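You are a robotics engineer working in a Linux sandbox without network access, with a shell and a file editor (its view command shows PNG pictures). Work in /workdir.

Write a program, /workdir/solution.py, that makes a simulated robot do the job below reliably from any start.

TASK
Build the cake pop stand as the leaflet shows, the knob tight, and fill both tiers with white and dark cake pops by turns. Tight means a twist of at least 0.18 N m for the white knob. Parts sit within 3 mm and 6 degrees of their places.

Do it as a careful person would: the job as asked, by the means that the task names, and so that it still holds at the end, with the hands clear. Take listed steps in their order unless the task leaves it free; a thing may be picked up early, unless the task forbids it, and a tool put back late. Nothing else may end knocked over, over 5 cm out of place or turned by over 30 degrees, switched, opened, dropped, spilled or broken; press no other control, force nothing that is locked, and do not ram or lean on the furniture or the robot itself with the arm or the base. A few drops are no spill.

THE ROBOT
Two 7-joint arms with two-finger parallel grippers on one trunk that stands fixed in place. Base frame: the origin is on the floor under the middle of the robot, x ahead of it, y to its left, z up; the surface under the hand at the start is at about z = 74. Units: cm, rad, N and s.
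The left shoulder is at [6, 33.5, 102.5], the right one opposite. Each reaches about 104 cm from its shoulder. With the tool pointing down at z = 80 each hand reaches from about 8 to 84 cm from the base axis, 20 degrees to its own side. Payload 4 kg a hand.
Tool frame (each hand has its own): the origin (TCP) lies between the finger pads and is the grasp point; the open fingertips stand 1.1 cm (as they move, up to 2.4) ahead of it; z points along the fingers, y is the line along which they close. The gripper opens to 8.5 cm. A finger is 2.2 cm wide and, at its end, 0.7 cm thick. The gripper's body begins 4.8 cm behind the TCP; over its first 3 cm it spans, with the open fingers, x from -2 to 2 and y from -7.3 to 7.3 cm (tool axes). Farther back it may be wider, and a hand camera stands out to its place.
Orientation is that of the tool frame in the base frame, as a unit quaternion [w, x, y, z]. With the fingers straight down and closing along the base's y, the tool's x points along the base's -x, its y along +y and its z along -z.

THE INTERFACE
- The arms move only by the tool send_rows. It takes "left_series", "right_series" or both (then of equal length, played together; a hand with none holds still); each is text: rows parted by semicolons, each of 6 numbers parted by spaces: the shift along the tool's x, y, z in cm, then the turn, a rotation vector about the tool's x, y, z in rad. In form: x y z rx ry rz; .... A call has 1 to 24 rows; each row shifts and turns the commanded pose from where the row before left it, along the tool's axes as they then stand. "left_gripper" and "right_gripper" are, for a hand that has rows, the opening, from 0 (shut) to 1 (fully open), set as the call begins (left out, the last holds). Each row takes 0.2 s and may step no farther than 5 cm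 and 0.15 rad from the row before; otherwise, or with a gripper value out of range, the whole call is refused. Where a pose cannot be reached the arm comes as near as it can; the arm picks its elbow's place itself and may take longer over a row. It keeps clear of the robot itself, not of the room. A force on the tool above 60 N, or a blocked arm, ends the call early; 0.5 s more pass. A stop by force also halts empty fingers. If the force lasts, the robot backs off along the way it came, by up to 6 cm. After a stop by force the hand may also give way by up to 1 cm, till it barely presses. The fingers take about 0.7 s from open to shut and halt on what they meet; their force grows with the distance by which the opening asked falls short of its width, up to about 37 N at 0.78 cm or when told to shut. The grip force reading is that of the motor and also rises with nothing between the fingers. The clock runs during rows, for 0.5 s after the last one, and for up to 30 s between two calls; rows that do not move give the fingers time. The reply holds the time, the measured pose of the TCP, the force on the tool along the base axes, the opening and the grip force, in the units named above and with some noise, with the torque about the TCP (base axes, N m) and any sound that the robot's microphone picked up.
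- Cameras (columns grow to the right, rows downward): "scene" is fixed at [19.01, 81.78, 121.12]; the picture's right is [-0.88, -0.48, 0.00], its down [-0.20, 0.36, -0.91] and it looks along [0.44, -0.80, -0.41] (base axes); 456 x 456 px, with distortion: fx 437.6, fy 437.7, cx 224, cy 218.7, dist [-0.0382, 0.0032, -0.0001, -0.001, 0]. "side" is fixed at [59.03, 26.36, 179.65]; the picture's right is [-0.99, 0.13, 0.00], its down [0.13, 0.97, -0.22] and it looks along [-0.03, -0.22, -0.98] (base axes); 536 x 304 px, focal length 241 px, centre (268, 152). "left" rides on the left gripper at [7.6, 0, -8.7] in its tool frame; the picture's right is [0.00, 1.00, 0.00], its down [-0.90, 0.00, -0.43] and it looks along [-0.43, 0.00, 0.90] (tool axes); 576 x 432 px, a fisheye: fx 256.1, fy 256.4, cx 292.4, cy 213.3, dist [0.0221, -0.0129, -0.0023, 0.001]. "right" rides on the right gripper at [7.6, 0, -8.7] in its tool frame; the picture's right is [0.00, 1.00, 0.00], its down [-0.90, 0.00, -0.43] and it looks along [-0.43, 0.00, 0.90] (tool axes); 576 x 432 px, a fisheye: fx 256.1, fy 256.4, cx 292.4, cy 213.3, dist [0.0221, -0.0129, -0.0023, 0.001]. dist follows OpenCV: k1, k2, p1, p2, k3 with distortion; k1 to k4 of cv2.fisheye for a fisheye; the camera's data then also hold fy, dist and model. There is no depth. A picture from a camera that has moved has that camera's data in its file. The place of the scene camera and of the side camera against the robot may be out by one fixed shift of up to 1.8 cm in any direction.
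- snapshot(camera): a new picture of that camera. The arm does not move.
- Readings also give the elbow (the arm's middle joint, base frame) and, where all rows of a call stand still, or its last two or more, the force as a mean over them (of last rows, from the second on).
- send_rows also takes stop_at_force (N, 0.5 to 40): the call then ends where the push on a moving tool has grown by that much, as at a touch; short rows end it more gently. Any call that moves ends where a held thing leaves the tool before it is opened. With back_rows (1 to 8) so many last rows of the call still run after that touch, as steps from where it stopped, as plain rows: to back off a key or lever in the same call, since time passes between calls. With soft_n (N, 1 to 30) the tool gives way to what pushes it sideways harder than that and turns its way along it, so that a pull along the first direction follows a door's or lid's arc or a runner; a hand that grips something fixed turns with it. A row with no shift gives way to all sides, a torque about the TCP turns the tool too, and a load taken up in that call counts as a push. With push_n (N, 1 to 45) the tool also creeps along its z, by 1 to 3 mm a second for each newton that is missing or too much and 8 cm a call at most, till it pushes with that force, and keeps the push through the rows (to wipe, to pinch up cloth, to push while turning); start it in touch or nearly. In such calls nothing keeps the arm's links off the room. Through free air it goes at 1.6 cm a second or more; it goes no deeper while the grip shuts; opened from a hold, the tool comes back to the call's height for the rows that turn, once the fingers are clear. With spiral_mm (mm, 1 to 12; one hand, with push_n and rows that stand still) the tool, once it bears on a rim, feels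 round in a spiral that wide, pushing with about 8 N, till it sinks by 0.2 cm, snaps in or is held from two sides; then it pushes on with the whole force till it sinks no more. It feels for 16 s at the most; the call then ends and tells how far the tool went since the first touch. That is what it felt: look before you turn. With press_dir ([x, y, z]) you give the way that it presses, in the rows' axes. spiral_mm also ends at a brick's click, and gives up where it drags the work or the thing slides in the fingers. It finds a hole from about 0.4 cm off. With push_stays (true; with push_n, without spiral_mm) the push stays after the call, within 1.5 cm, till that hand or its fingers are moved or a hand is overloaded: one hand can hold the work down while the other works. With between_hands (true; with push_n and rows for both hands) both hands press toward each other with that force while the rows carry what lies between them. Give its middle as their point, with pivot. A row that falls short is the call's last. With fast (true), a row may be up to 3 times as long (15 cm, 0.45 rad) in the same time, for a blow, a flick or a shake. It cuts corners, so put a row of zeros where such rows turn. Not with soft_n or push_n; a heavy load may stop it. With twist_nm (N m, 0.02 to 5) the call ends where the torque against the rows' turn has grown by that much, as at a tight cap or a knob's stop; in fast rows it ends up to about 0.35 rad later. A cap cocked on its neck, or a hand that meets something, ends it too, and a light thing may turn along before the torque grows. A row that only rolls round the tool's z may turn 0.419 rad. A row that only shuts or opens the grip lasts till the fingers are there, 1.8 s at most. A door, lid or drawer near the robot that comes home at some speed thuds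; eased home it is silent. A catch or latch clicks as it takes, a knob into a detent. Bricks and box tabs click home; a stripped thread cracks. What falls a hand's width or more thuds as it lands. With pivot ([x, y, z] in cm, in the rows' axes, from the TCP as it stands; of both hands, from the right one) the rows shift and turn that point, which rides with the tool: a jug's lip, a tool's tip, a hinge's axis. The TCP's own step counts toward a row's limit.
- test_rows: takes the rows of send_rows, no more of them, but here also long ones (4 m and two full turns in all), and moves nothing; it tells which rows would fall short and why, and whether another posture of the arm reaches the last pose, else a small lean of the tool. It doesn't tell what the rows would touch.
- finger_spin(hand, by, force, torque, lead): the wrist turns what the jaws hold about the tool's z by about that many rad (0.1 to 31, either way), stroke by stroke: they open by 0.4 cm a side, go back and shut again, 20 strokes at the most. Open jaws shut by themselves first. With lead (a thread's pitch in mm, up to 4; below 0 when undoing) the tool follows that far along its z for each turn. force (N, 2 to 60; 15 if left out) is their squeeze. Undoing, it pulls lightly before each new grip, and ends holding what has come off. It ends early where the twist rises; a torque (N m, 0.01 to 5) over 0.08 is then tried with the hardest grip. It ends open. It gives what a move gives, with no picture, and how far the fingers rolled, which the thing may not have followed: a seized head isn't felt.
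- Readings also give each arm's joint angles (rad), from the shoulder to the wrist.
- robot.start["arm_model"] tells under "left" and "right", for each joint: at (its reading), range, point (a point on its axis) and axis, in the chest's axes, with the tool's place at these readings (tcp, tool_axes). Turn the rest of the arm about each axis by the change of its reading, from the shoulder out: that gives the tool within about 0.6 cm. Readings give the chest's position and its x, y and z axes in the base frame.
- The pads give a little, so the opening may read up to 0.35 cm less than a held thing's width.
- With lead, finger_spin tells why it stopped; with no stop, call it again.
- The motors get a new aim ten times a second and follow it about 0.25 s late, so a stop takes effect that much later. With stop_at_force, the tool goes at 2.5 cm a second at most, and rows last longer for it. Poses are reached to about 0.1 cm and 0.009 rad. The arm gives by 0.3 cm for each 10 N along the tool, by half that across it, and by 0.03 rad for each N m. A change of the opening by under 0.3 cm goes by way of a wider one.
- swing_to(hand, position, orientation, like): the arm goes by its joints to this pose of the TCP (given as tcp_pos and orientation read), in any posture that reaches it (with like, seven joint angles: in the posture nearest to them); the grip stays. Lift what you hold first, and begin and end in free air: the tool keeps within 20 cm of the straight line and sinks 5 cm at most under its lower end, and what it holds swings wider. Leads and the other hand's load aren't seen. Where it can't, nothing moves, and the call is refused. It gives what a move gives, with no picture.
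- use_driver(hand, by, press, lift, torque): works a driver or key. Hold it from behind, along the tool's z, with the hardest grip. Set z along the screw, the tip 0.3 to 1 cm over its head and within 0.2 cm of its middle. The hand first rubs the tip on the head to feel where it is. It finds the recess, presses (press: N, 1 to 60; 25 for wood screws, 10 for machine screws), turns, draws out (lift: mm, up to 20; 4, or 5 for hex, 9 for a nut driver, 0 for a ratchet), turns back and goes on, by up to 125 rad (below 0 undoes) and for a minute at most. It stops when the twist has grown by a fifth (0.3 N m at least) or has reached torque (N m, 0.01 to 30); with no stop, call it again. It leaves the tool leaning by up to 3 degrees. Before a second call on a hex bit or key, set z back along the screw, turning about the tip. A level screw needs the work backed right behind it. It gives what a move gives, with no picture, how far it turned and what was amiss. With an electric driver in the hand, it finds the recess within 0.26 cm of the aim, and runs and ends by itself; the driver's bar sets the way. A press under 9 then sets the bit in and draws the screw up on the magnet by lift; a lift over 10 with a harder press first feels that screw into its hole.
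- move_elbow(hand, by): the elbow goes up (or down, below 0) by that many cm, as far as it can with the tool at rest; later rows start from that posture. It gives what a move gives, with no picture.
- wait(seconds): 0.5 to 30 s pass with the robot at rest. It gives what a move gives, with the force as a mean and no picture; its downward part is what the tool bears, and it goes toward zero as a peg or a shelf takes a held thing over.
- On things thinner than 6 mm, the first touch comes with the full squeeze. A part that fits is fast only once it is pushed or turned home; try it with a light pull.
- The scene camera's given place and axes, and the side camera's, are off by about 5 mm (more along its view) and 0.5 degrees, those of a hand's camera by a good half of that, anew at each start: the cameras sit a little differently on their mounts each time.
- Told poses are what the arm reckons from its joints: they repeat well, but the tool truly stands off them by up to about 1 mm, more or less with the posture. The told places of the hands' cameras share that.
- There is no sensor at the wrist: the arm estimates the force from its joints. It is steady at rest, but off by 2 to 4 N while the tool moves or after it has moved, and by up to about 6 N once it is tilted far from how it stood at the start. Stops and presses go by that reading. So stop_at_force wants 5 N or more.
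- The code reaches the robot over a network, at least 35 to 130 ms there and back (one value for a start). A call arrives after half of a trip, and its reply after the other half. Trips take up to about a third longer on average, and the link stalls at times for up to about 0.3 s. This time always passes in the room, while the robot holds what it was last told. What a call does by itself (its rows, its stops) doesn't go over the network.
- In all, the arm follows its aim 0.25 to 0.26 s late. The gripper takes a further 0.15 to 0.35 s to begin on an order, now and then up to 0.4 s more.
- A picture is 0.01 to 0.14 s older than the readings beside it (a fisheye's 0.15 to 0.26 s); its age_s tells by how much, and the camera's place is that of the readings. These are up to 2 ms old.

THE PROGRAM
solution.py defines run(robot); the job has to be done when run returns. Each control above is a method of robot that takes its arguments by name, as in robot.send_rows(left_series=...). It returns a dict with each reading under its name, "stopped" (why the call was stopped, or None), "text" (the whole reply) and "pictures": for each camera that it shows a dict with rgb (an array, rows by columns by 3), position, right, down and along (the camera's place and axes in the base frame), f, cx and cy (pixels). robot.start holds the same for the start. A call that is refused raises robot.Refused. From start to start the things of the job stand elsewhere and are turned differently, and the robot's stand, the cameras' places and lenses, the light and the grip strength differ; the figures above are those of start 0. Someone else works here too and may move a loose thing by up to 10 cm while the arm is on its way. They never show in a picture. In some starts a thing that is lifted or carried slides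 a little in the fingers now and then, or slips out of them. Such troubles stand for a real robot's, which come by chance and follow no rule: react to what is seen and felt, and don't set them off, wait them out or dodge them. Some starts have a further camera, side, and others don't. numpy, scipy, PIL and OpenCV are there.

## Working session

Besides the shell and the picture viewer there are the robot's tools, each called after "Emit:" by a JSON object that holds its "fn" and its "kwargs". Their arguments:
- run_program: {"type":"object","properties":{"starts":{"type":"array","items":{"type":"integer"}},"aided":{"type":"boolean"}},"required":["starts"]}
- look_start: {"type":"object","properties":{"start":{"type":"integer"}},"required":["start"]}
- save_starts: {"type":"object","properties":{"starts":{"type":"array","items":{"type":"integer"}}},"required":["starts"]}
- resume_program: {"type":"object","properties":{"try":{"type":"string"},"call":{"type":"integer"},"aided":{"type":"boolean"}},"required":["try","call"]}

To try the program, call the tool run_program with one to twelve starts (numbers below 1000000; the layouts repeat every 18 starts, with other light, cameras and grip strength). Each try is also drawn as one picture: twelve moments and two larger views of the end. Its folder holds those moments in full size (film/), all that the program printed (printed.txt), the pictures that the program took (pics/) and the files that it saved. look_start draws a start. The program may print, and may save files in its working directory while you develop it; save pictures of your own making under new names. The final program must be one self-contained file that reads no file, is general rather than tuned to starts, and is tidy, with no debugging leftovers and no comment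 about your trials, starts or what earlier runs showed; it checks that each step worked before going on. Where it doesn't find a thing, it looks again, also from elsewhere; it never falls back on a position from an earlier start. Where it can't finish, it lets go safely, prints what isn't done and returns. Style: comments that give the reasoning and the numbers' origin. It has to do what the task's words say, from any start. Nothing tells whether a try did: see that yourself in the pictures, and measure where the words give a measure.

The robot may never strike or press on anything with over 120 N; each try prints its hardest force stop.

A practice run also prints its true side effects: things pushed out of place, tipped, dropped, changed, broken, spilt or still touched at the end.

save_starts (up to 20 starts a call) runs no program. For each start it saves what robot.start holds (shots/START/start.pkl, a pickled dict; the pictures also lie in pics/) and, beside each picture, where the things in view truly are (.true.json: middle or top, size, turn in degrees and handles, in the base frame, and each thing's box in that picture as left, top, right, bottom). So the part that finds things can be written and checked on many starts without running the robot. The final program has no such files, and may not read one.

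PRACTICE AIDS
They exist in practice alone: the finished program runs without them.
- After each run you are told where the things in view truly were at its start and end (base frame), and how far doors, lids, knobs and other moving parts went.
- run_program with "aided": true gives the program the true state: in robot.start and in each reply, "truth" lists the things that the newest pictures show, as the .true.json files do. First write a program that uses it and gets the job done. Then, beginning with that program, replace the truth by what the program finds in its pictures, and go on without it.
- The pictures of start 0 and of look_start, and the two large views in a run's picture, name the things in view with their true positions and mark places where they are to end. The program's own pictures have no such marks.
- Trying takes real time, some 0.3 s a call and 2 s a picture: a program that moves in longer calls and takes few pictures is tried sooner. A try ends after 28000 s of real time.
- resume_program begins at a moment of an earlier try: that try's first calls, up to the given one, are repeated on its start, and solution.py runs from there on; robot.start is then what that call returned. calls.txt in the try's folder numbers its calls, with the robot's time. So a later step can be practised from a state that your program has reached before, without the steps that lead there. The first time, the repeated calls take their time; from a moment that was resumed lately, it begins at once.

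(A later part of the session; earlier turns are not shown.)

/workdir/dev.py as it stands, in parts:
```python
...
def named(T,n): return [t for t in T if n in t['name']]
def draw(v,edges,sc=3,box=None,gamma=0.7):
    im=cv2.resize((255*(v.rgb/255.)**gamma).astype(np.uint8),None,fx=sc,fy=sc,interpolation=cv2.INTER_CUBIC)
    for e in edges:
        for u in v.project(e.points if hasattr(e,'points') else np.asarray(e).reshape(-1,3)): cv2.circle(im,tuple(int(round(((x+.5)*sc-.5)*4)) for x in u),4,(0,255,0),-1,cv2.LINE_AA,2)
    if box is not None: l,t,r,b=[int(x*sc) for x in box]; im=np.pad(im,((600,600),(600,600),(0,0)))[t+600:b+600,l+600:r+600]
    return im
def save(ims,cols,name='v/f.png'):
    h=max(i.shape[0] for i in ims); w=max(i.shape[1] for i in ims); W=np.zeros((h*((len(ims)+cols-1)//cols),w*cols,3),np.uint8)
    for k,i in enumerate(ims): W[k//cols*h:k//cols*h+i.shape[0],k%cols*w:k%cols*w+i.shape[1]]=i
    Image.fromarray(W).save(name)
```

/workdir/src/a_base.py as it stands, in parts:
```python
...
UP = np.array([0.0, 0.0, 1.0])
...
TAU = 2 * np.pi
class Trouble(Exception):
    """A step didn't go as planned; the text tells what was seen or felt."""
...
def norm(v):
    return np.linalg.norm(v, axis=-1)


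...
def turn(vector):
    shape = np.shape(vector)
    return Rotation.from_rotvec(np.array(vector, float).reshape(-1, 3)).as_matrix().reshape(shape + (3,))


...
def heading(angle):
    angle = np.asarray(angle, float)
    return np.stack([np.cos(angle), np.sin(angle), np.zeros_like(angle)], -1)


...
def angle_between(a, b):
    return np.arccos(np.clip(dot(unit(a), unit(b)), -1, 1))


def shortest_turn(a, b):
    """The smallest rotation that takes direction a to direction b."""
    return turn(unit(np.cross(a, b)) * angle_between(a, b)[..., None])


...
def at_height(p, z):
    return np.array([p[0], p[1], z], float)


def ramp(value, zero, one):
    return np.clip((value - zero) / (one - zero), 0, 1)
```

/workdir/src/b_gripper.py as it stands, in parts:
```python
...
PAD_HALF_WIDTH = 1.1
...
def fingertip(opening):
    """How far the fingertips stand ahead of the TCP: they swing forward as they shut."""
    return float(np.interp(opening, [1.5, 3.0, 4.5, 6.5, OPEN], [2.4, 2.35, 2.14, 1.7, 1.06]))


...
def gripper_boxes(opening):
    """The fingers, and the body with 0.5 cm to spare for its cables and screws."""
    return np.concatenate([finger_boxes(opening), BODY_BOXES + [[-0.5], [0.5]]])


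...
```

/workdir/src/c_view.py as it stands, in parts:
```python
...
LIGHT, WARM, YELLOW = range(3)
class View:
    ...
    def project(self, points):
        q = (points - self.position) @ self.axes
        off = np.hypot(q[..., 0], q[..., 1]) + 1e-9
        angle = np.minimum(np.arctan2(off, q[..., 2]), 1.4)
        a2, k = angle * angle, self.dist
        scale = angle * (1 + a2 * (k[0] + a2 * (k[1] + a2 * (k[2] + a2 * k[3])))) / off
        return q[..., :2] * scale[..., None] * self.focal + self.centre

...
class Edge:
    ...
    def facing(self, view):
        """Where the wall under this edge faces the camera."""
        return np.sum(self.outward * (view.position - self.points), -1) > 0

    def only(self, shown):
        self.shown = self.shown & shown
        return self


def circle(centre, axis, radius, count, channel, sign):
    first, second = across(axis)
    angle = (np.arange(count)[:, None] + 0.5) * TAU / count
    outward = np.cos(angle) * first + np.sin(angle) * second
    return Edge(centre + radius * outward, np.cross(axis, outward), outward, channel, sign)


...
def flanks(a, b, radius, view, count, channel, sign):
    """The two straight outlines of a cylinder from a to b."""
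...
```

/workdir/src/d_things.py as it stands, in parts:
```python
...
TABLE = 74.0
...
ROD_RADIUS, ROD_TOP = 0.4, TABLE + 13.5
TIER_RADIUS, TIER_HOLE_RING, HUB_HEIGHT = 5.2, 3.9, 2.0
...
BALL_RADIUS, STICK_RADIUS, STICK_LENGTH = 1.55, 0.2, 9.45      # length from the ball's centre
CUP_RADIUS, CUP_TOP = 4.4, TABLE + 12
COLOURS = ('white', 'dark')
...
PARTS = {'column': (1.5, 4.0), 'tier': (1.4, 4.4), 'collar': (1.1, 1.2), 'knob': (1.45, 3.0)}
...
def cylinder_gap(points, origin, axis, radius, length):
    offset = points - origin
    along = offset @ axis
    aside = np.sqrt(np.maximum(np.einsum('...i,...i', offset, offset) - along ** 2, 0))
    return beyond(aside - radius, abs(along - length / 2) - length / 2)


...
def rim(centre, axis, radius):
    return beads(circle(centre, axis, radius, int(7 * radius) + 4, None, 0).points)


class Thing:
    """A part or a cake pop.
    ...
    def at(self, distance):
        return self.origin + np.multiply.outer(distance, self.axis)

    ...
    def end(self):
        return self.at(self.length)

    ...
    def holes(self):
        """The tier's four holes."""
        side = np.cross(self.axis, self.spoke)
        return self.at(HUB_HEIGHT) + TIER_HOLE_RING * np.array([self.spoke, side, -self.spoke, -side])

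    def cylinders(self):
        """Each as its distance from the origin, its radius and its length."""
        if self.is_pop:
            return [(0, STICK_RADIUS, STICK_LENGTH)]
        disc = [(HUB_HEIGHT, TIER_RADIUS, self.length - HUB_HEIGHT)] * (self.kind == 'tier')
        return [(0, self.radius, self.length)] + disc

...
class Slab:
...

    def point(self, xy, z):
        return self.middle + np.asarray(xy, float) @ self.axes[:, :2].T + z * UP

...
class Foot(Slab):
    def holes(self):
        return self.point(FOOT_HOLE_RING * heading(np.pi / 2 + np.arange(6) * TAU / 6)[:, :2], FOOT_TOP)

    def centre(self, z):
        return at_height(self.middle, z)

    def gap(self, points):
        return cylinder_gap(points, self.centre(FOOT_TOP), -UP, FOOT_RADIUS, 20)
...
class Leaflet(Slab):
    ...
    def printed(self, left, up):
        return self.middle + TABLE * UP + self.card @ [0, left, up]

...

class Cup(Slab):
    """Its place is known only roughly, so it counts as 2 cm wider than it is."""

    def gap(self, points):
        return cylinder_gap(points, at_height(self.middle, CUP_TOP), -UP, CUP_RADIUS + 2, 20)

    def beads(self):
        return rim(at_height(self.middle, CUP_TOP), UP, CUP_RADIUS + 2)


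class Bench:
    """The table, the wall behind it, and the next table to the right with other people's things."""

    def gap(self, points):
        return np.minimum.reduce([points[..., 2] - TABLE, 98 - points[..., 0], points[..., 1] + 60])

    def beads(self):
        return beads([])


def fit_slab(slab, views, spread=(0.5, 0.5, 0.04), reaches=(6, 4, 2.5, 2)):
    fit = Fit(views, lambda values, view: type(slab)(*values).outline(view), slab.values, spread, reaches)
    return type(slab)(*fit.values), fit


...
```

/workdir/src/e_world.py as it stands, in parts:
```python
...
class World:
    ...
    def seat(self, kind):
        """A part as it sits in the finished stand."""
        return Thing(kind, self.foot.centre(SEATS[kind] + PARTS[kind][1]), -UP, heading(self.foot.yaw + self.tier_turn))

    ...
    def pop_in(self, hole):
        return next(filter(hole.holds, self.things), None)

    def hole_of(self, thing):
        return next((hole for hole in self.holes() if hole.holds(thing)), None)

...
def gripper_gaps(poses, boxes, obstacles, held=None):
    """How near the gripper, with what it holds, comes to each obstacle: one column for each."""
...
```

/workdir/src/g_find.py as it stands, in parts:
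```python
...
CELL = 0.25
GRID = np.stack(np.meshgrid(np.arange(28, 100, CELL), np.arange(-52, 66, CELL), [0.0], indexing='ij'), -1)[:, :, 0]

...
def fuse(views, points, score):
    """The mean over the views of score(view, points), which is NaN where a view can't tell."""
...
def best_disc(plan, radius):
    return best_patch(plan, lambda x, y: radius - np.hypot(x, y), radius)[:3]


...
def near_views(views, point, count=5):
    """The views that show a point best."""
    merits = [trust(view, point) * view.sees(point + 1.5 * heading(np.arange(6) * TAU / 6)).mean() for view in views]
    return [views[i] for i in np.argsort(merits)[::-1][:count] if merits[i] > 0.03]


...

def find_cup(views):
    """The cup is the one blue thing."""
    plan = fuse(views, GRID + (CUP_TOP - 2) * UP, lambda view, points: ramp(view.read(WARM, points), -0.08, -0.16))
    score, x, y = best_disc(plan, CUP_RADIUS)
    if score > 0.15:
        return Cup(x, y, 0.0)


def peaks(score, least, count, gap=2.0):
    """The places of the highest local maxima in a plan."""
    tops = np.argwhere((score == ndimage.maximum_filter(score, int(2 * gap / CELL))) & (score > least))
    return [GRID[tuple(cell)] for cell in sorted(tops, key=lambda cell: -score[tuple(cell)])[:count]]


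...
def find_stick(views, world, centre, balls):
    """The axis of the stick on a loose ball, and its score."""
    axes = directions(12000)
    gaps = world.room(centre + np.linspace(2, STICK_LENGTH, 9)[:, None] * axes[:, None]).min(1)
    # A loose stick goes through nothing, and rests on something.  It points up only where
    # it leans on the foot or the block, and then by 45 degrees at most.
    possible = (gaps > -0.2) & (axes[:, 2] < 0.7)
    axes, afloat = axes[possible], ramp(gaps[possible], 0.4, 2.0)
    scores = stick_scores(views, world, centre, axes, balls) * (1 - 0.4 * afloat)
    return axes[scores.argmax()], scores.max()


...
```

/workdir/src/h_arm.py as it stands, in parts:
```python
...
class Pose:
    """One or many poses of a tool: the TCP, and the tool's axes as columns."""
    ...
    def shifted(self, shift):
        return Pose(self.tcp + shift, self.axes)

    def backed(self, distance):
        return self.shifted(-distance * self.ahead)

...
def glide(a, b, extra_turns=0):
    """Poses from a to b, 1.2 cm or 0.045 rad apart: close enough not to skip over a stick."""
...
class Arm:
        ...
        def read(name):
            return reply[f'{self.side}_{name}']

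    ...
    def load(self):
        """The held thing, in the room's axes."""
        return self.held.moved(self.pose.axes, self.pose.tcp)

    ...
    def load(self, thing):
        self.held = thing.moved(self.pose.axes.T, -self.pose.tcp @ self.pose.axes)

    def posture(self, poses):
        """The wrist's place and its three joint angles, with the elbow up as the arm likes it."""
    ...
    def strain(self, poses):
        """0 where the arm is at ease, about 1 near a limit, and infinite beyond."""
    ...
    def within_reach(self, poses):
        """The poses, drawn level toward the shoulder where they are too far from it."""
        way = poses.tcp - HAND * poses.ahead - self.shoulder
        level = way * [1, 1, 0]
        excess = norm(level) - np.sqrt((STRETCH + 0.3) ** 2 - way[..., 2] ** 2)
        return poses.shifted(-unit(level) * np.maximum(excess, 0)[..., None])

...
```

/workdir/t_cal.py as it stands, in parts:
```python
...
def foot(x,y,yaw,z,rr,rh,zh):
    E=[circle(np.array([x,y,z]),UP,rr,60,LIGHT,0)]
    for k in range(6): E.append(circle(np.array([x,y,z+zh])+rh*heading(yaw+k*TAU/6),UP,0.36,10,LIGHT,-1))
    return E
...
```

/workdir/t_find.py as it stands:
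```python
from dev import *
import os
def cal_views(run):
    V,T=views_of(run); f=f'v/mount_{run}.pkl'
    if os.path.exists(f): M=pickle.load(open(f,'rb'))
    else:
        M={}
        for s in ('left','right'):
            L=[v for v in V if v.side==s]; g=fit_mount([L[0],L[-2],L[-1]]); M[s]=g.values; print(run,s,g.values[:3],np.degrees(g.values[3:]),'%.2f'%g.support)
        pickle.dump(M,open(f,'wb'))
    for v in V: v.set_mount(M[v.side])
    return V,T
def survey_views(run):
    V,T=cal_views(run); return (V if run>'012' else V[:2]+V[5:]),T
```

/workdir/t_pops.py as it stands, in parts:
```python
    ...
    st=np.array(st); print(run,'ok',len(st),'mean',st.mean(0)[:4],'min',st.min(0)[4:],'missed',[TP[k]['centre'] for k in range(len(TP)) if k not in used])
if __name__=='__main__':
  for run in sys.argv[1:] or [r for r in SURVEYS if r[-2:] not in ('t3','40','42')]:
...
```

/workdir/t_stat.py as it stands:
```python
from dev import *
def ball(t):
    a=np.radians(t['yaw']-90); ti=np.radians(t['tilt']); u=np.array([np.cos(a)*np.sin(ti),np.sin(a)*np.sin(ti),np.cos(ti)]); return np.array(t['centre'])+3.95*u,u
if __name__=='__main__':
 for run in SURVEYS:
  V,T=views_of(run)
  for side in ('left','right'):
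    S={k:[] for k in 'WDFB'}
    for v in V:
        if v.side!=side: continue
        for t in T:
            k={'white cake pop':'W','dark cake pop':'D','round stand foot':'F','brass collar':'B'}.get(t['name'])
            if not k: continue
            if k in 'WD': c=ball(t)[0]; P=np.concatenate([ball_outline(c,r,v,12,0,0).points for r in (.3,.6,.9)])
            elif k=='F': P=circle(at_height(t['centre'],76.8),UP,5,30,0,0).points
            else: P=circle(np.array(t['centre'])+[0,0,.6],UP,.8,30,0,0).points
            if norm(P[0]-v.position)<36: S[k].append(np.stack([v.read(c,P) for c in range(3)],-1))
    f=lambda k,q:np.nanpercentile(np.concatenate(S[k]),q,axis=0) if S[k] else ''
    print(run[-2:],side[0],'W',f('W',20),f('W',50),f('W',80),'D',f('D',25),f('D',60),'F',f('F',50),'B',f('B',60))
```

View /workdir/v/f.png

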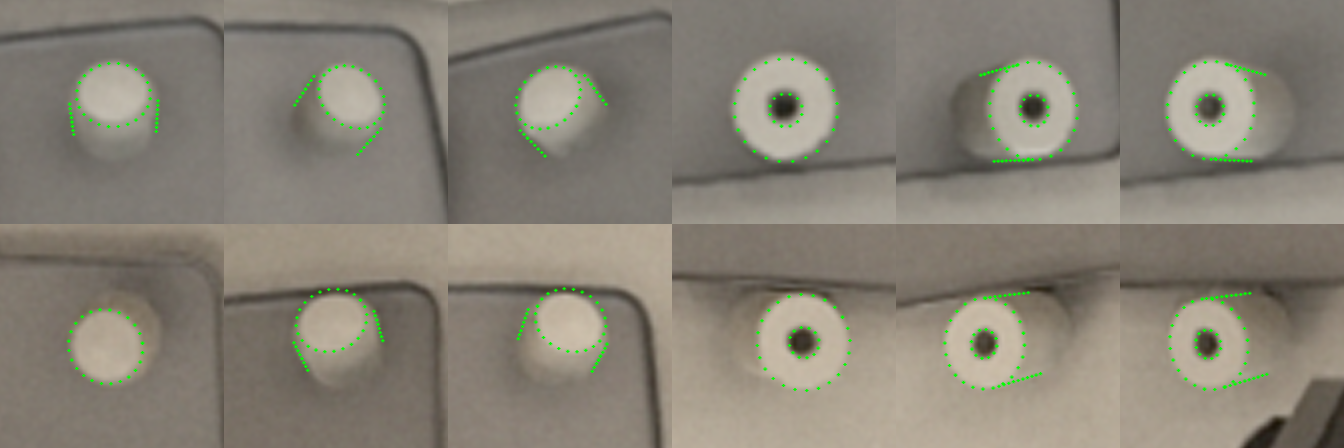

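```bash
cd /workdir; python3 - <<'E'
s=open('src/g_find.py').read()
s=s.replace("ramp(gaps[possible], 0.4, 2.0)","ramp(gaps[possible], STICK_RADIUS, 2.0) ** 0.5")
open('src/g_find.py','w').write(s)
E
cat > src/i_plan.py <<'E'


# ------------------------------------------------------------------ planning

# For each kind: how far along its axis it is gripped, and how far that point lies behind
# the fingertips.  The hub is only 2 cm high and the collar 1.2 cm.
GRIPS = {'column': (1.2, 1.1), 'tier': (0.6, 1.1), 'collar': (0.4, 0.5), 'knob': (1.3, 1.1),
         'white': (0.0, 1.1), 'dark': (0.0, 1.1)}
# Ways to take a thing in ever tighter places: how much higher than usual the fingers stay,
# how much wider than the thing they open, and what that costs in safety.
STYLES = [(0.0, 1.8, 0.0), (0.3, 1.8, 0.3), (0.3, 0.8, 1.2), (0.55, 0.8, 2.2)]
HOVER = 6.0         # from here the camera checks a thing before the fingers go round it
RELEASE = 1.0       # the fingers let go by this much
RELAY_COST = 3.0    # of setting a thing down on the way to take it anew


class Holds:
    """Ways for a thing to sit in the fingers: its origin and its frame in the tool's axes."""

    def __init__(self, origins, frames, costs):
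        self.origins, self.frames, self.costs = np.array(origins), np.array(frames), np.array(costs)

    @classmethod
    def of_kind(cls, kind):
        """The thing's axis is pitched toward the camera and, for a ball, also yawed toward a finger.

        A stick that is pitched away from the camera by 20 to 55 degrees hides behind its ball.
        """
        thing = Thing(kind, np.zeros(3))
        if thing.is_pop:
            angles = itertools.product((0, 15, 30, 42, 54, 66, 82, -15, -66, -82), (0, 20, -20, 40, -40))
        else:
            angles = itertools.product((0, 15, 30, 45, 60, 90, 135, -15, -30, -45, -60), (0,))
        pitch, yaw = np.radians(list(angles)).T
        aims = np.column_stack([np.cos(yaw) * np.sin(pitch), np.sin(yaw), np.cos(yaw) * np.cos(pitch)])
        along, depth = GRIPS[kind]
        return cls((fingertip(2 * thing.radius) - depth) * UP - along * aims, shortest_turn(UP, aims),
                   pitch ** 2 * np.where(pitch < 0, 1.5, 1) + 3 * yaw ** 2)

    @classmethod
    def of(cls, held):
        return cls([held.origin], [held.frame], [0.0])

    def poses(self, thing, count):
        """The tool's poses for each hold, in `count` even steps round the thing's axis."""
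        spins = turn(np.multiply.outer(np.arange(count) * TAU / count, UP))
        axes = thing.frame @ spins @ np.swapaxes(self.frames, 1, 2)[:, None]
        return Pose(thing.origin - np.einsum('hsij,hj->hsi', axes, self.origins), axes)


def unease(poses, boxes, obstacles):
    """The cost of coming near things: slight at 1 cm, and infinite within what the cameras may err by."""
    if not len(poses):
        return np.zeros(0)
    gaps = gripper_gaps(poses, boxes, obstacles)
    return np.where(gaps < 0.12, np.inf, 4 * np.exp(-abs(gaps) / 0.3)).sum(1)


def jaws(width, spare):
    """All that the fingers sweep as they shut on a thing."""
    tip = fingertip(width)
    swept = [[-PAD_HALF_WIDTH, -(width + spare) / 2, tip - 3.75], [PAD_HALF_WIDTH, (width + spare) / 2, tip]]
    return np.concatenate([gripper_boxes(width + spare), [swept]])


def rise_of(thing, world):
    """How far a thing has to move straight up or down to be free of its place."""
    hole = world.hole_of(thing)
    if hole:
        return hole.depth + 1.8
    on_rod = not thing.is_pop and norm((thing.origin - world.foot.middle)[:2]) < 1
    return ROD_TOP + 1.2 - thing.end[2] if on_rod else 2.5


class Stances:
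    """For each arm and hold, the best pose in which to take a thing where it is, or to leave it there."""

    def __init__(self, world, arms, thing, holds, taking, without=()):
        self.thing, self.rise = thing, rise_of(thing, world)
        poses = holds.poses(thing, 4 if thing.kind == 'tier' and not taking else 24)
        # Beyond 70 degrees of lean the forearm, which isn't modelled, would come too low.
        lean = angle_between(poses.ahead, -UP)
        stops = poses, poses.backed(HOVER if taking else 4.0), poses.shifted(self.rise * UP)
        costs = np.array([np.max([arm.strain(stop) for stop in stops], 0) for arm in arms])
        costs += np.where(lean > np.radians(70), np.inf, 0.5 * lean ** 2)
        alive = np.isfinite(costs).any(0)
        crowding, styles = np.full(alive.shape, np.inf), np.zeros(alive.shape, int)
        judge = self.taking if taking else self.leaving
        crowding[alive], styles[alive] = judge(poses[alive], world, world.obstacles(thing, *without))
        costs += crowding
        self.poses, self.styles, self.spins, self.costs = poses, styles, costs.argmin(-1), costs.min(-1)

    def taking(self, poses, world, obstacles):
        thing, width = self.thing, 2 * self.thing.radius
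        if thing.kind == 'tier':
            obstacles = obstacles + [Disc(thing)]
        best, styles = np.full(len(poses), np.inf), np.zeros(len(poses), int)
        for style, (higher, spare, extra) in enumerate(STYLES):
            higher *= GRIPS[thing.kind][1] / 1.1
            raised = poses.shifted(higher * UP)
            # Most poses fail at the table, which is quick to test.
            tried = np.isfinite(unease(raised, jaws(width, spare), [Bench()])) & (best > extra + 0.5)
            cost = np.full(len(poses), np.inf)
            cost[tried] = extra + unease(raised[tried], jaws(width, spare), obstacles)
            styles[cost < best], best = style, np.minimum(best, cost)
        return self.passing(best, poses, obstacles), styles

    def leaving(self, poses, world, obstacles):
        return self.passing(unease(poses, gripper_boxes(2 * self.thing.radius + RELEASE), obstacles), poses, obstacles), 0

    def passing(self, costs, poses, obstacles):
        """The costs, raised where the way in or out is tighter than the place itself."""
        for passing in (poses.backed(3.5), poses.shifted(0.5 * self.rise * UP), poses.shifted(self.rise * UP)):
            alive = np.isfinite(costs)
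            costs[alive] = np.maximum(costs[alive], unease(passing[alive], gripper_boxes(2 * self.thing.radius), obstacles))
        return costs

    def pose(self, arm, hold):
        """The pose, and how much wider than the thing the fingers open."""
        index = hold, self.spins[arm, hold]
        higher, spare, _ = STYLES[self.styles[index]]
        return self.poses[index].shifted(higher * GRIPS[self.thing.kind][1] / 1.1 * UP), spare


class Disc:
    """The loose tier without its hub, as an obstacle to the fingers that take it."""

    def __init__(self, tier):
        start, *self.size = tier.cylinders()[1]
        self.top, self.axis = tier.at(start), tier.axis

    def gap(self, points):
        return cylinder_gap(points, self.top, self.axis, *self.size)

    def beads(self):
        return rim(self.top, self.axis, TIER_RADIUS)


class Move:
    """The best way to take a thing from one stance to another."""

    def __init__(self, source, target, holds, barred=0.0):
        costs = source.costs + target.costs + holds.costs + barred
        self.arm, hold = np.unravel_index(costs.argmin(), costs.shape)
        self.cost, self.thing, self.goal = costs.min(), source.thing, target.thing
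        self.pose, self.spare = source.pose(self.arm, hold)
        self.dbg = hold


def standing_in(hole, colour):
    return Thing(colour, hole.ball)


def rests(world, thing):
    """Where a thing could wait to be taken anew: in the block, or on free table near the robot."""
    spots = GRID[72:136:8, 40:-56:12].reshape(-1, 3) + (TABLE + 1.3) * UP
    free = np.minimum.reduce([obstacle.gap(spots) for obstacle in world.obstacles(thing)[1:]])
    # A pop needs room for its stick, and the tier for its disc.
    need = 10.0 if thing.is_pop else 7.5
    merit = np.minimum(free - need, 0) - 0.03 * norm(spots - thing.origin) - 0.1 * abs(spots[:, 0] - 52)
    chosen = []
    for spot in spots[np.argsort(-merit)[:40]]:
        if len(chosen) < 2 and all(norm(spot - other) > 15 for other in chosen):
            chosen.append(spot)
    places = []
    for spot in chosen:
        if not thing.is_pop:
            places.append(Thing(thing.kind, at_height(spot, TABLE + thing.length)))
        if thing.is_pop or thing.axis[2] > 0.5 and thing.kind == 'knob':
            slope = (BALL_RADIUS - STICK_RADIUS) / STICK_LENGTH * thing.is_pop
            for way in heading(np.radians([-80, -40, 0, 40, 80])):
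                places.append(Thing(thing.kind, at_height(spot, TABLE + thing.radius) - 2 * way, way - slope * UP))
    others = world.obstacles(thing)[1:]
    places = [place for place in places if min(other.gap(place.beads()[:, :3]).min() for other in others) > 2]
    if thing.is_pop:
        places += [standing_in(hole, thing.kind) for hole in world.holes() if not hole.colour and not world.pop_in(hole)]
    return places


def plan(world, arms, things, goal):
    """The next move toward getting one of the things to the goal, or None.

    Where no single hold suits both places, the move ends at a rest from which one does.
    """
    holds = Holds.of_kind(goal.kind)
    # The knob has to arrive along the tool's axis to be spun.
    barred = np.where((goal.kind == 'knob') & (holds.costs > 0), np.inf, 0)
    target = Stances(world, arms, goal, holds, False)
    sources = [Stances(world, arms, thing, holds, True) for thing in things]
    moves = [Move(source, target, holds, barred) for source in sources]
    # Pops that lie about fit few holes directly, so they go first where they do.
    best = min(moves, key=lambda move: move.cost + RELAY_COST * bool(world.hole_of(move.thing)))
    if best.cost < 7:
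        return best
    total = best.cost
    source = min(sources, key=lambda source: np.min(source.costs + holds.costs))
    for rest in rests(world, source.thing):
        first = Move(source, Stances(world, arms, rest, holds, False, [source.thing]), holds)
        if first.cost + RELAY_COST < total:
            then = Move(Stances(world, arms, rest, holds, True, [source.thing]), target, holds, barred)
            # A rest from which the goal is still out of reach is better than no move at all.
            if first.cost + RELAY_COST + min(then.cost, 30) < total:
                best, total = first, first.cost + RELAY_COST + min(then.cost, 30)
    return best if np.isfinite(total) else None


def route(arm, goal, obstacles):
    """Legs of a free path to a pose: up, across and down, no higher than need be."""
    start, boxes = arm.pose, gripper_boxes(arm.opening)
    # The wrist has to turn the way that keeps its last joint in range.
    extra_turns = min((0, 1, -1), key=lambda turns: abs(np.unwrap(arm.posture(glide(start, goal, turns))[3])).max())
    ends = np.minimum(*(gripper_gaps(pose[None], boxes, obstacles, arm.held)[0] for pose in (start, goal)))
    options = []
    for height in np.arange(max(start.tcp[2], goal.tcp[2]), 113, 2.5):
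        top_start, top_goal = (Pose(at_height(pose.tcp, height), pose.axes) for pose in (start, goal))
        legs = [arm.within_reach(leg) for leg in (glide(start, top_start), glide(top_start, top_goal, extra_turns),
                                                  glide(top_goal, goal))]
        up, over, down = (gripper_gaps(leg, boxes, obstacles, arm.held).min(0) for leg in legs)
        # The quick way across wants 2.5 cm to spare; up and down may be as tight as the ends are.
        lack = max(np.max(np.minimum(ends, 1.0) - 0.1 - np.minimum(up, down)), 0.2 * (2.5 - over.min()))
        options.append((lack, min(up.min(), over.min() - 0.5, down.min()), legs))
        if lack <= 0:
            break
    lack, gap, legs = min(options, key=lambda option: option[0])
    if gap < 0.1:
        raise Trouble(f'there is no free way for the {arm.side} hand')
    return legs
E
cat > t_seq.py <<'E'
from dev import *
class Rb: start=pickle.load(open('shots/0/start.pkl','rb'))
def world(n):
    S,T=pickle.load(open(f'v/world{n}.pkl','rb')); W=World()
    W.foot,W.block,W.tray,W.leaflet,W.cup=[c(*v) if v is not None else None for c,v in zip((Foot,Block,Tray,Leaflet,Cup),S)]
    W.things=[Thing(k,o,a,s if k=='tier' else None) for k,o,a,s in T]; return W
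def sim(n):
    W=world(n); arms=[Arm(Rb,s) for s in('left','right')]; t0=time.time(); o=[]
    for A in arms: A.pose=A.home
    for step in range(26):
        if len(W.built)<4:
            k=list(PARTS)[len(W.built)]; goal=W.seat(k); things=[t for t in W.things if t.kind==k]; name=k[:3]
        else:
            H=[h for h in W.holes() if h.colour and not W.pop_in(h)]
            if not H: break
            h=min(H,key=lambda h:(h.owner!='tier',-h.mouth[0])); goal=standing_in(h,h.colour); name=h.owner[0]+str(h.index)
            things=[t for t in W.things if t.kind==h.colour and not (W.hole_of(t) and W.hole_of(t).colour)]
        m=plan(W,arms,things,goal)
        if m is None: o.append(name+' FAIL '+str([(t.origin.round(0),t.axis.round(1)) for t in things])); break
        hs=Holds.of_kind(goal.kind); u=hs.frames[m.dbg][:,2]
        o.append('%s%s%s:%s%d/%d=%.1f'%(name,'' if m.goal is goal else '>blk' if W.hole_of(m.goal) else '>tab','*' if goal.is_pop and not W.hole_of(m.thing) else '','LR'[m.arm],round(np.degrees(np.arctan2(u[0],u[2]))),round(np.degrees(np.arcsin(u[1]))),m.cost))
        W.things.remove(m.thing)
        if m.goal is goal and not goal.is_pop: W.built.append(goal.kind)
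        else: W.things.append(m.goal)
    print(n,'%.0fs'%(time.time()-t0),' '.join(o).replace('/0',''),flush=True)
if __name__=='__main__':
    for n in sys.argv[1:]: sim(int(n))
E
export OMP_NUM_THREADS=1 OPENBLAS_NUM_THREADS=1; (python3 t_seq.py 0 2 4 > v/o0 2>&1 & python3 t_seq.py 1 3 5 > v/o1 2>&1; wait); cat v/o0 v/o1
```

```text
0 7s col:L30=1.1 tie:L0=1.0 col:L0=2.3 kno:L0=0.8 t0:R-15=0.2 t1:L-15=0.2 t3:R15=0.2 t2:R0=0.1 f5:L15/-20=0.7 f4:R15/20=0.7 f0:L15/20=0.7 f3*:R30=3.3 f1*:R30=3.4 f2*:R42=6.8
2 7s col:L30=1.3 tie:L0=1.0 col:L0=2.3 kno:L0=1.3 t1:L0/20=0.6 t0:L-15=0.2 t2:R-15=0.2 t3:R0/-20=0.6 f4:R15/40=2.3 f5:L30/-20=2.4 f3*:R-66=3.7 f0*:L66=3.3 f2 FAIL [(array([ 84., -17.,  76.]), array([-0.7,  0.7, -0. ]))]
4 0s col:L30=1.0 tie:L0=1.0 col FAIL [(array([59., 37., 76.]), array([ 0.,  0., -1.]))]
1 8s col:L30=1.0 tie:L0=1.1 col:L0=2.9 kno:L0=1.4 t0:L-15=0.2 t1:L-15=0.2 t3:L0/-20=0.5 t2:R-15=0.3 f5:L15/-20=1.2 f4:R15/20=1.4 f0:L30=0.9 f3*:L66=3.9 f1 FAIL [(array([ 92., -22.,  76.]), array([-1. , -0.1, -0.1]))]
3 0s col:L30=1.0 tie:L0=1.4 col FAIL [(array([71., 30., 76.]), array([ 0.,  0., -1.]))]
5 10s col:L30=1.0 tie:L0=1.0 col:L0=2.5 kno:L0=0.8 t0:L-15=0.2 t1:R15=0.3 t3:R15=0.2 t2*:L30=3.0 f5*:L66/20=5.8 f4:R15/20=0.7 f0:L30/-20=1.1 f3*:L54/-40=7.5 f1 FAIL [(array([ 85., -21.,  76.]), array([-0.9,  0.5, -0.1]))]
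```

```bash
cd /workdir; python3 - <<'E'
s=open('src/i_plan.py').read()
s=s.replace('''# Ways to take a thing in ever tighter places: how much higher than usual the fingers stay,
# how much wider than the thing they open, and what that costs in safety.
STYLES = [(0.0, 1.8, 0.0), (0.3, 1.8, 0.3), (0.3, 0.8, 1.2), (0.55, 0.8, 2.2)]''','''# Ways to take a thing in ever tighter places: how far above the usual place the fingers stay
# (as a share of the depth of the grip) and how far to the side of it, how much wider than
# the thing they open, and what that costs in safety.
STYLES = np.array([(0.0, 0.0, 1.8, 0.0), (0.27, 0.0, 1.8, 0.3), (0.27, 0.0, 0.8, 1.2), (0.1, 0.5, 1.2, 1.5),
                   (0.1, -0.5, 1.2, 1.5), (0.5, 0.0, 0.8, 2.2)])''')
s=s.replace('''        for style, (higher, spare, extra) in enumerate(STYLES):
            higher *= GRIPS[thing.kind][1] / 1.1
            raised = poses.shifted(higher * UP)
''','''        for style, (_, _, spare, extra) in enumerate(STYLES):
            raised = self.styled(poses, style)
''')
s=s.replace('''        index = hold, self.spins[arm, hold]
        higher, spare, _ = STYLES[self.styles[index]]
        return self.poses[index].shifted(higher * GRIPS[self.thing.kind][1] / 1.1 * UP), spare
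''','''        index = hold, self.spins[arm, hold]
        return self.styled(self.poses[index], self.styles[index]), STYLES[self.styles[index], 2]

    def styled(self, poses, style):
        higher, aside = STYLES[style, :2]
        return poses.shifted(higher * GRIPS[self.thing.kind][1] * UP + aside * poses.axes[..., 0])
''')
s=s.replace("(0, 15, 30, 42, 54, 66, 82, -15, -66, -82), (0, 20, -20, 40, -40)","(0, 15, 30, 42, 54, 66, 82, 100, -15, -66, -82, -100, -115, -130),\n                                       (0, 20, -20, 40, -40)")
s=s.replace("pitch ** 2 * np.where(pitch < 0, 1.5, 1) + 3 * yaw ** 2)","np.minimum(pitch ** 2 * np.where(pitch < 0, 1.5, 1), 2.5) + 3 * yaw ** 2)")
open('src/i_plan.py','w').write(s)
E
export OMP_NUM_THREADS=1 OPENBLAS_NUM_THREADS=1; (python3 t_seq.py 0 2 4 6 8 10 12 14 16 > v/o0 2>&1 & python3 t_seq.py 1 3 5 7 9 11 13 15 17 > v/o1 2>&1; wait); cat v/o0 v/o1 | sed -E 's/ [a-z0-9]+:[LR][-0-9/]+=[01]\.[0-9]//g'
```

```text
0 8s col:L0=2.3 f3*:R30=3.3 f1*:R30=3.4 f2*:R42=6.8
2 12s col:L0=2.3 f4:R15/40=2.3 f5:L30/-20=2.4 f3*:R-66=3.7 f0*:L66=3.3 f2>tab*:R100=9.3 f2*:L54=3.0 f1 FAIL [(array([60., -1., 76.]), array([0.5, 0.7, 0.5]))]
4 9s col:L0=4.4 kno:L0=3.2 t2*:L54=3.5 f5:L15/-40=2.6 f4:R15/40=2.1 f3*:L66=4.3 f1 FAIL [(array([56., -3., 76.]), array([ 0.1, -1. , -0.1]))]
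6 12s col:L0=2.8 t1*:L-15=0.3 f0*:R66/-20=6.3 f3*:R54=3.5 f1>tab*:R-115=7.7 f1*:R66=3.4 f2>tab*:R82/40=9.4 f2*:L66=3.2
8 9s col:L0=2.6 f3*:L54=3.4 f1 FAIL [(array([85., -2., 76.]), array([-0.2, -1. , -0.1]))]
10 0s col FAIL [(array([75., 49., 75.]), array([ 0.,  0., -1.]))]
12 9s col:L0=2.6 kno:L0=3.2 f4:R15/20=2.0 f3*:R54/40=5.1 f0*:L54=3.6 f1 FAIL [(array([52., -7., 76.]), array([-0.1,  1. , -0.1]))]
14 8s col:L0=2.6 f5*:L66=4.8 f0*:L66=3.3 f1*:R54=4.2 f2 FAIL [(array([ 74., -11.,  76.]), array([-0.2, -1. , -0.2]))]
16 16s col:L0=3.9 f5>blk*:R66=3.4 f0>blk*:R-66=4.1 f3*:R54/40=5.7 f1 FAIL [(array([ 52., -15.,  76.]), array([-0.2,  1. , -0.1]))]
1 11s col:L0=2.9 f3*:L66=3.9 f1>tab*:R-115=8.3 f1*:R30=3.5 f2 FAIL [(array([ 89., -16.,  76.]), array([-1. ,  0.2, -0.1]))]
3 0s col FAIL [(array([71., 30., 76.]), array([ 0.,  0., -1.]))]
5 12s col:L0=2.5 t2*:L30=3.0 f5*:L66/20=5.8 f3*:L54/-40=7.5 f1>tab*:R-100/-20=8.5 f1*:R54=3.5
7 9s col:L0=2.4 kno:L0=3.7 f0*:L66/-20=4.4 f3*:L54=3.2 f2>tab*:R-115=8.5 f2*:R42=3.5
9 13s col:L-15=4.7 f5>blk*:L-66/20=8.7 f0*:L66=3.3 f3*:R54/-40=5.8 f1 FAIL [(array([68.,  5., 76.]), array([-0.5,  0.8,  0.5]))]
11 11s col:L0=2.6 t3*:R54=3.2 f1>tab*:R82/-40=10.8 f1*:L54=3.9 f2*:R54=4.6
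13 9s col:L0=2.6 kno:L0=2.4 f0*:L54/20=3.5 f2 FAIL [(array([87., -6., 76.]), array([-1. , -0.1, -0.1]))]
15 7s col:R0=2.3 f0*:R66/-20=5.5 f1*:R-66=6.4 f2*:L54/-20=6.2
17 0s col FAIL [(array([87., 40., 78.]), array([ 0., -0., -1.]))]
```

```bash
cd /workdir; cat > t_show.py <<'E'
from t_pops import *
ims=[]
for n,c in ((4,[56,-6,75.5]),(12,[52,-4,75.5]),(16,[52,-12,75.5]),(2,[61,1,76]),(9,[67,7,76]),(8,[84,-4,75.5]),(1,[86,-17,75.5]),(13,[84,-7,75.5]),(10,[76,49,75]),(3,[70,30,75]),(17,[86,40,76]),(6,[58,-17,79])):
    V,T=survey_views(SURVEYS[n]); c=np.array(c,float)
    v=near_views(V,c,1)[0]
    u=v.project(c); im=draw(v,[],2,(u[0]-80,u[1]-65,u[0]+80,u[1]+65)); cv2.putText(im,str(n),(4,20),0,0.7,(255,0,0),2); ims.append(im)
save(ims,4)
E
python3 t_show.py; python3 - <<'E'
from t_seq import *
for n,c in ((4,[56,-3]),(12,[52,-7]),(14,[74,-11]),(16,[52,-15]),(2,[60,-1]),(9,[68,5]),(8,[85,-2]),(1,[89,-16]),(13,[87,-6]),(10,[75,49]),(3,[71,30]),(17,[87,40])):
    W=world(n); t=min(W.things,key=lambda t:norm(t.origin[:2]-c))
    print(n,t.kind,t.origin,t.axis,{type(o).__name__:round(float(o.gap(t.origin)),1) for o in W.obstacles(t)[1:] if o.gap(t.origin)<7},'leaf',W.leaflet.values)
E
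```

```text
4 white [55.86 -3.39 75.55] [ 0.06 -0.99 -0.12] {'Block': 2.7, 'Thing': 6.1} leaf [80.48 13.49 -0.04]
12 white [51.56 -7.05 75.55] [-0.1   0.99 -0.13] {'Block': 1.8, 'Thing': 4.3} leaf [77.94 15.4   0.01]
14 dark [ 73.91 -10.94  75.55] [-0.16 -0.97 -0.18] {'Block': 2.4, 'Leaflet': 4.7} leaf [74.4  15.15  0.  ]
16 white [ 51.51 -15.19  75.55] [-0.23  0.97 -0.12] {'Block': 1.9, 'Thing': 6.3} leaf [76.99  6.73  0.07]
2 white [59.65 -0.51 75.55] [0.47 0.71 0.53] {'Foot': 2.3, 'Block': 1.7} leaf [80.33 12.19 -0.02]
9 white [67.95  5.14 75.55] [-0.45  0.76  0.46] {'Foot': 2.7, 'Block': 2.3, 'Thing': 3.9} leaf [81.22 16.39  0.07]
8 white [85.26 -2.46 75.55] [-0.21 -0.97 -0.13] {'Leaflet': 4.3} leaf [81.94 23.27  0.03]
1 dark [ 88.96 -15.95  75.55] [-0.98  0.16 -0.08] {'Leaflet': 7.0, 'Thing': 4.9} leaf [82.93 12.52  0.01]
13 dark [87.04 -5.86 75.55] [-0.99 -0.08 -0.09] {'Leaflet': 4.5} leaf [82.34 20.07  0.01]
10 collar [75.21 49.1  75.2 ] [ 0.  0. -1.] {'Tray': 6.4, 'Cup': 2.2} leaf [76.76 18.98  0.06]
3 collar [70.54 29.79 75.6 ] [ 0.  0. -1.] {'Tray': 1.2} leaf [76.68 -1.87  0.01]
17 column [86.62 40.12 78.  ] [ 0. -0. -1.] {'Leaflet': 5.0, 'Cup': 5.1} leaf [82.55 13.73 -0.02]
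```

View /workdir/v/f.png

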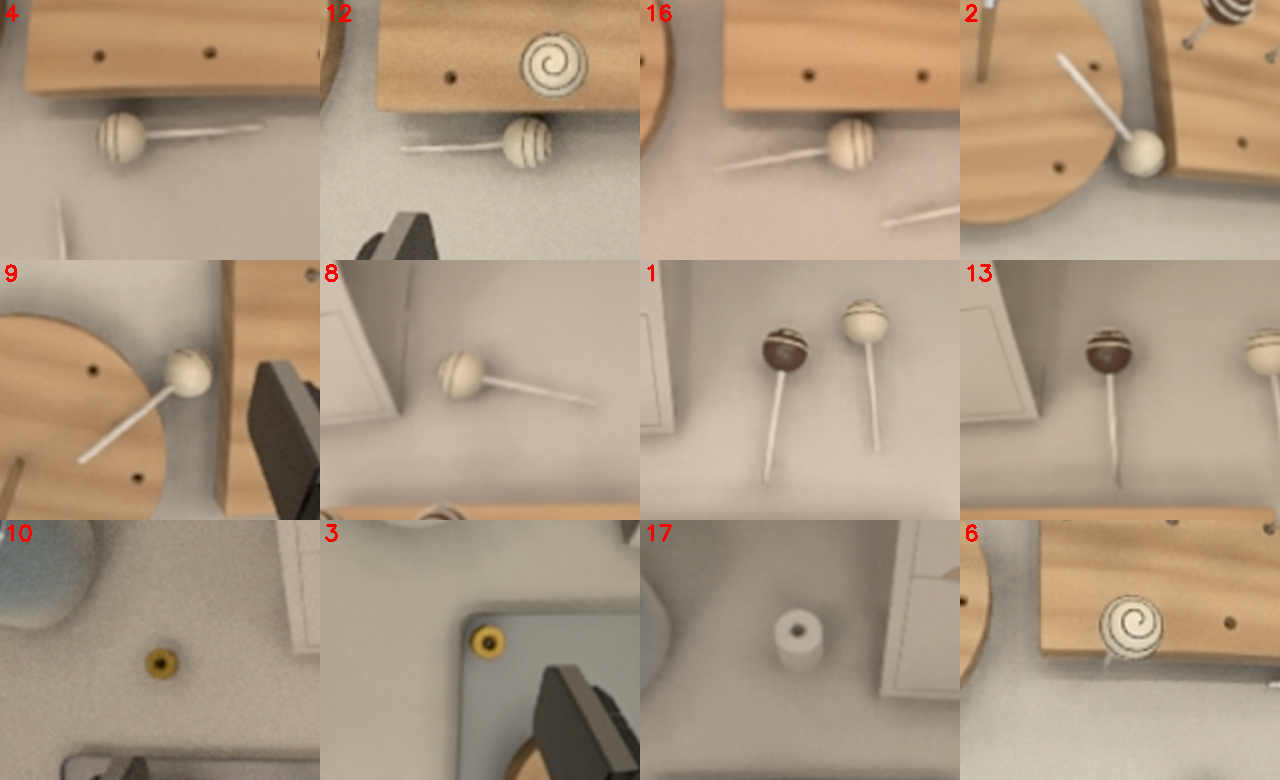

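```bash
cd /workdir; cat > t_show.py <<'E'
from t_pops import *
from t_seq import world
ims=[]; names={}
for n in (10,17,13,3):
    V,T=survey_views(SURVEYS[n]); c=at_height(world(n).cup.middle,81)
    for t in T: names.setdefault(t['name'],t)
    for v in near_views(V,c,3):
        u=v.project(c); im=draw(v,[rim(at_height(c,z),UP,4.4)[:,:3] for z in (74,86)],1.3,(u[0]-85,u[1]-80,u[0]+85,u[1]+80)); ims.append(im)
save(ims,6)
print([(k,t['centre'],t['size']) for k,t in names.items() if 'pop' not in k[-3:] and k.split()[-1] not in ('foot','column','tier','collar','block')])
E
python3 t_show.py
```

```text
[('white knob', [64.9, 38.6, 75.9], [2.9, 2.9, 3.0]), ('stand parts tray', [58.8, 45.5, 74.5], [23.0, 20.0, 1.1]), ('cake pop leaflet', [86.7, 19.5, 87.3], [42.0, 19.3, 26.5]), ('blue stoneware crock', [82.9, 34.5, 80.0], [10.0, 10.0, 12.0])]
```

View /workdir/v/f.png

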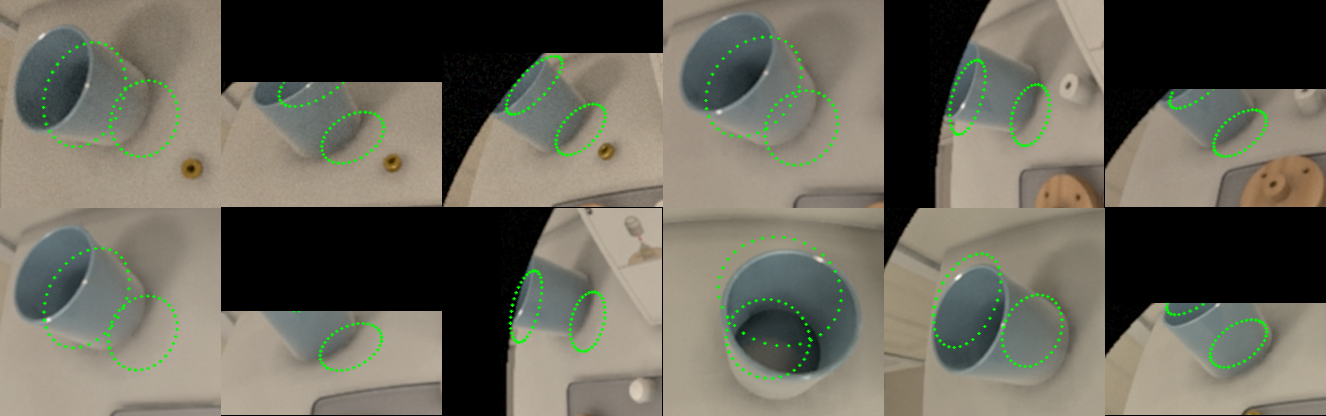

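```bash
cd /workdir; python3 - <<'E'
s=open('src/d_things.py').read()
s=s.replace("CUP_RADIUS, CUP_TOP = 4.4, TABLE + 12","CUP_RADIUS, CUP_TOP = 5.0, TABLE + 12")
a=s.index("class Cup(Slab)"); b=s.index("class Bench")
s=s[:a]+'''class Cup(Slab):
    """It stands at the edge of the pictures, so it counts as 0.5 cm wider than it is."""

    def gap(self, points):
        return cylinder_gap(points, self.centre(CUP_TOP), -UP, CUP_RADIUS + 0.5, 20)

    def beads(self):
        return rim(self.centre(CUP_TOP), UP, CUP_RADIUS + 0.5)

    def outline(self, view):
        top = circle(self.centre(CUP_TOP), UP, CUP_RADIUS, 36, WARM, -1)
        sides = flanks(self.centre(TABLE + 4), self.centre(CUP_TOP - 1), CUP_RADIUS - 0.2, view, 10, WARM, -1)
        return [top.only(~top.facing(view)), *sides]


'''+s[b:]
s=s.replace('''    def centre(self, z):
        return at_height(self.middle, z)

''','')
s=s.replace('''    def point(self, xy, z):''','''    def centre(self, z):
        return at_height(self.middle, z)

    def point(self, xy, z):''')
open('src/d_things.py','w').write(s)
s=open('src/g_find.py').read()
a=s.index("def find_cup"); b=s.index("def peaks")
s=s[:a]+'''def find_cup(views):
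    """The cup is the one blue thing: blue from its unglazed foot up to its rim."""
    def blueness(view, points):
        return np.fmin(*(ramp(view.read(WARM, points + z * UP), -0.06, -0.14) for z in (TABLE + 3, CUP_TOP - 0.3)))

    score, x, y = best_disc(fuse(views, GRID, blueness), CUP_RADIUS)
    if score > 0.1:
        near = near_views(views, np.array([x, y, CUP_TOP - 4]), 3)
        return fit_slab(Cup(x, y, 0.0), near, (2, 2, 1e-3), (20, 12, 6, 3))[0]


'''+s[b:]
s=s.replace("np.arange(-52, 66, CELL)","np.arange(-52, 68, CELL)")
open('src/g_find.py','w').write(s)
E
cat > t_show.py <<'E'
from t_pops import *
from t_seq import world
ims=[]
for n in range(18):
    V,T=survey_views(SURVEYS[n]); cup=find_cup(V); c=cup.centre(81); t=named(T,'crock'); tl=named(T,'leaflet')
    print(n,cup.values[:2],t and cup.values[:2]-t[0]['centre'][:2],tl and ((np.array(tl[0]['centre'])-world(n).leaflet.printed(0,0))@world(n).leaflet.axes),end=' | ')
    S,Th=pickle.load(open(f'v/world{n}.pkl','rb')); S[4]=cup.values; pickle.dump([S,Th],open(f'v/world{n}.pkl','wb'))
    v=near_views(V,c,3)[0]
    u=v.project(c); im=draw(v,[rim(at_height(c,z),UP,5)[:,:3] for z in (74,86)],0.8,(u[0]-90,u[1]-90,u[0]+90,u[1]+90)); ims.append(im)
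save(ims,9)
E
python3 t_show.py
```

```text
0 [82.79 44.46] [-0.11 -0.04] [10.03 -0.12 13.3 ] | 1 [87.79 49.53] [] [ 9.87 -0.07 13.3 ] | 2 [87.91 49.54] [] [ 9.88 -0.07 13.3 ] | 3 [82.99 34.43] [ 0.09 -0.07] [10.02 -0.06 13.3 ] | 4 [87.87 54.51] [] [ 9.83 -0.01 13.3 ] | 5 [82.87 44.4 ] [-0.03 -0.1 ] [ 9.97  0.03 13.3 ] | 6 [87.8  39.53] [-0.1   0.03] [ 9.9  -0.09 13.3 ] | 7 [87.84 59.22] [] [] | 8 [87.67 59.58] [] [] | 9 [87.88 54.3 ] [] [ 9.91  0.03 13.3 ] | 10 [82.79 59.42] [] [ 9.96 -0.04 13.3 ] | 11 [87.65 49.29] [] [10.13 -0.15 13.3 ] | 12 [82.95 54.67] [] [ 9.86 -0.08 13.3 ] | 13 [87.47 59.19] [] [10.06 -0.25 13.3 ] | 14 [82.96 44.54] [0.06 0.04] [ 9.8  -0.06 13.3 ] | 15 [82.85 39.43] [-0.05 -0.07] [ 9.86  0.01 13.3 ] | 16 [82.76 44.34] [-0.14 -0.16] [ 9.93  0.09 13.3 ] | 17 [88.02 54.49] [] [ 9.85 -0.03 13.3 ] | 
```

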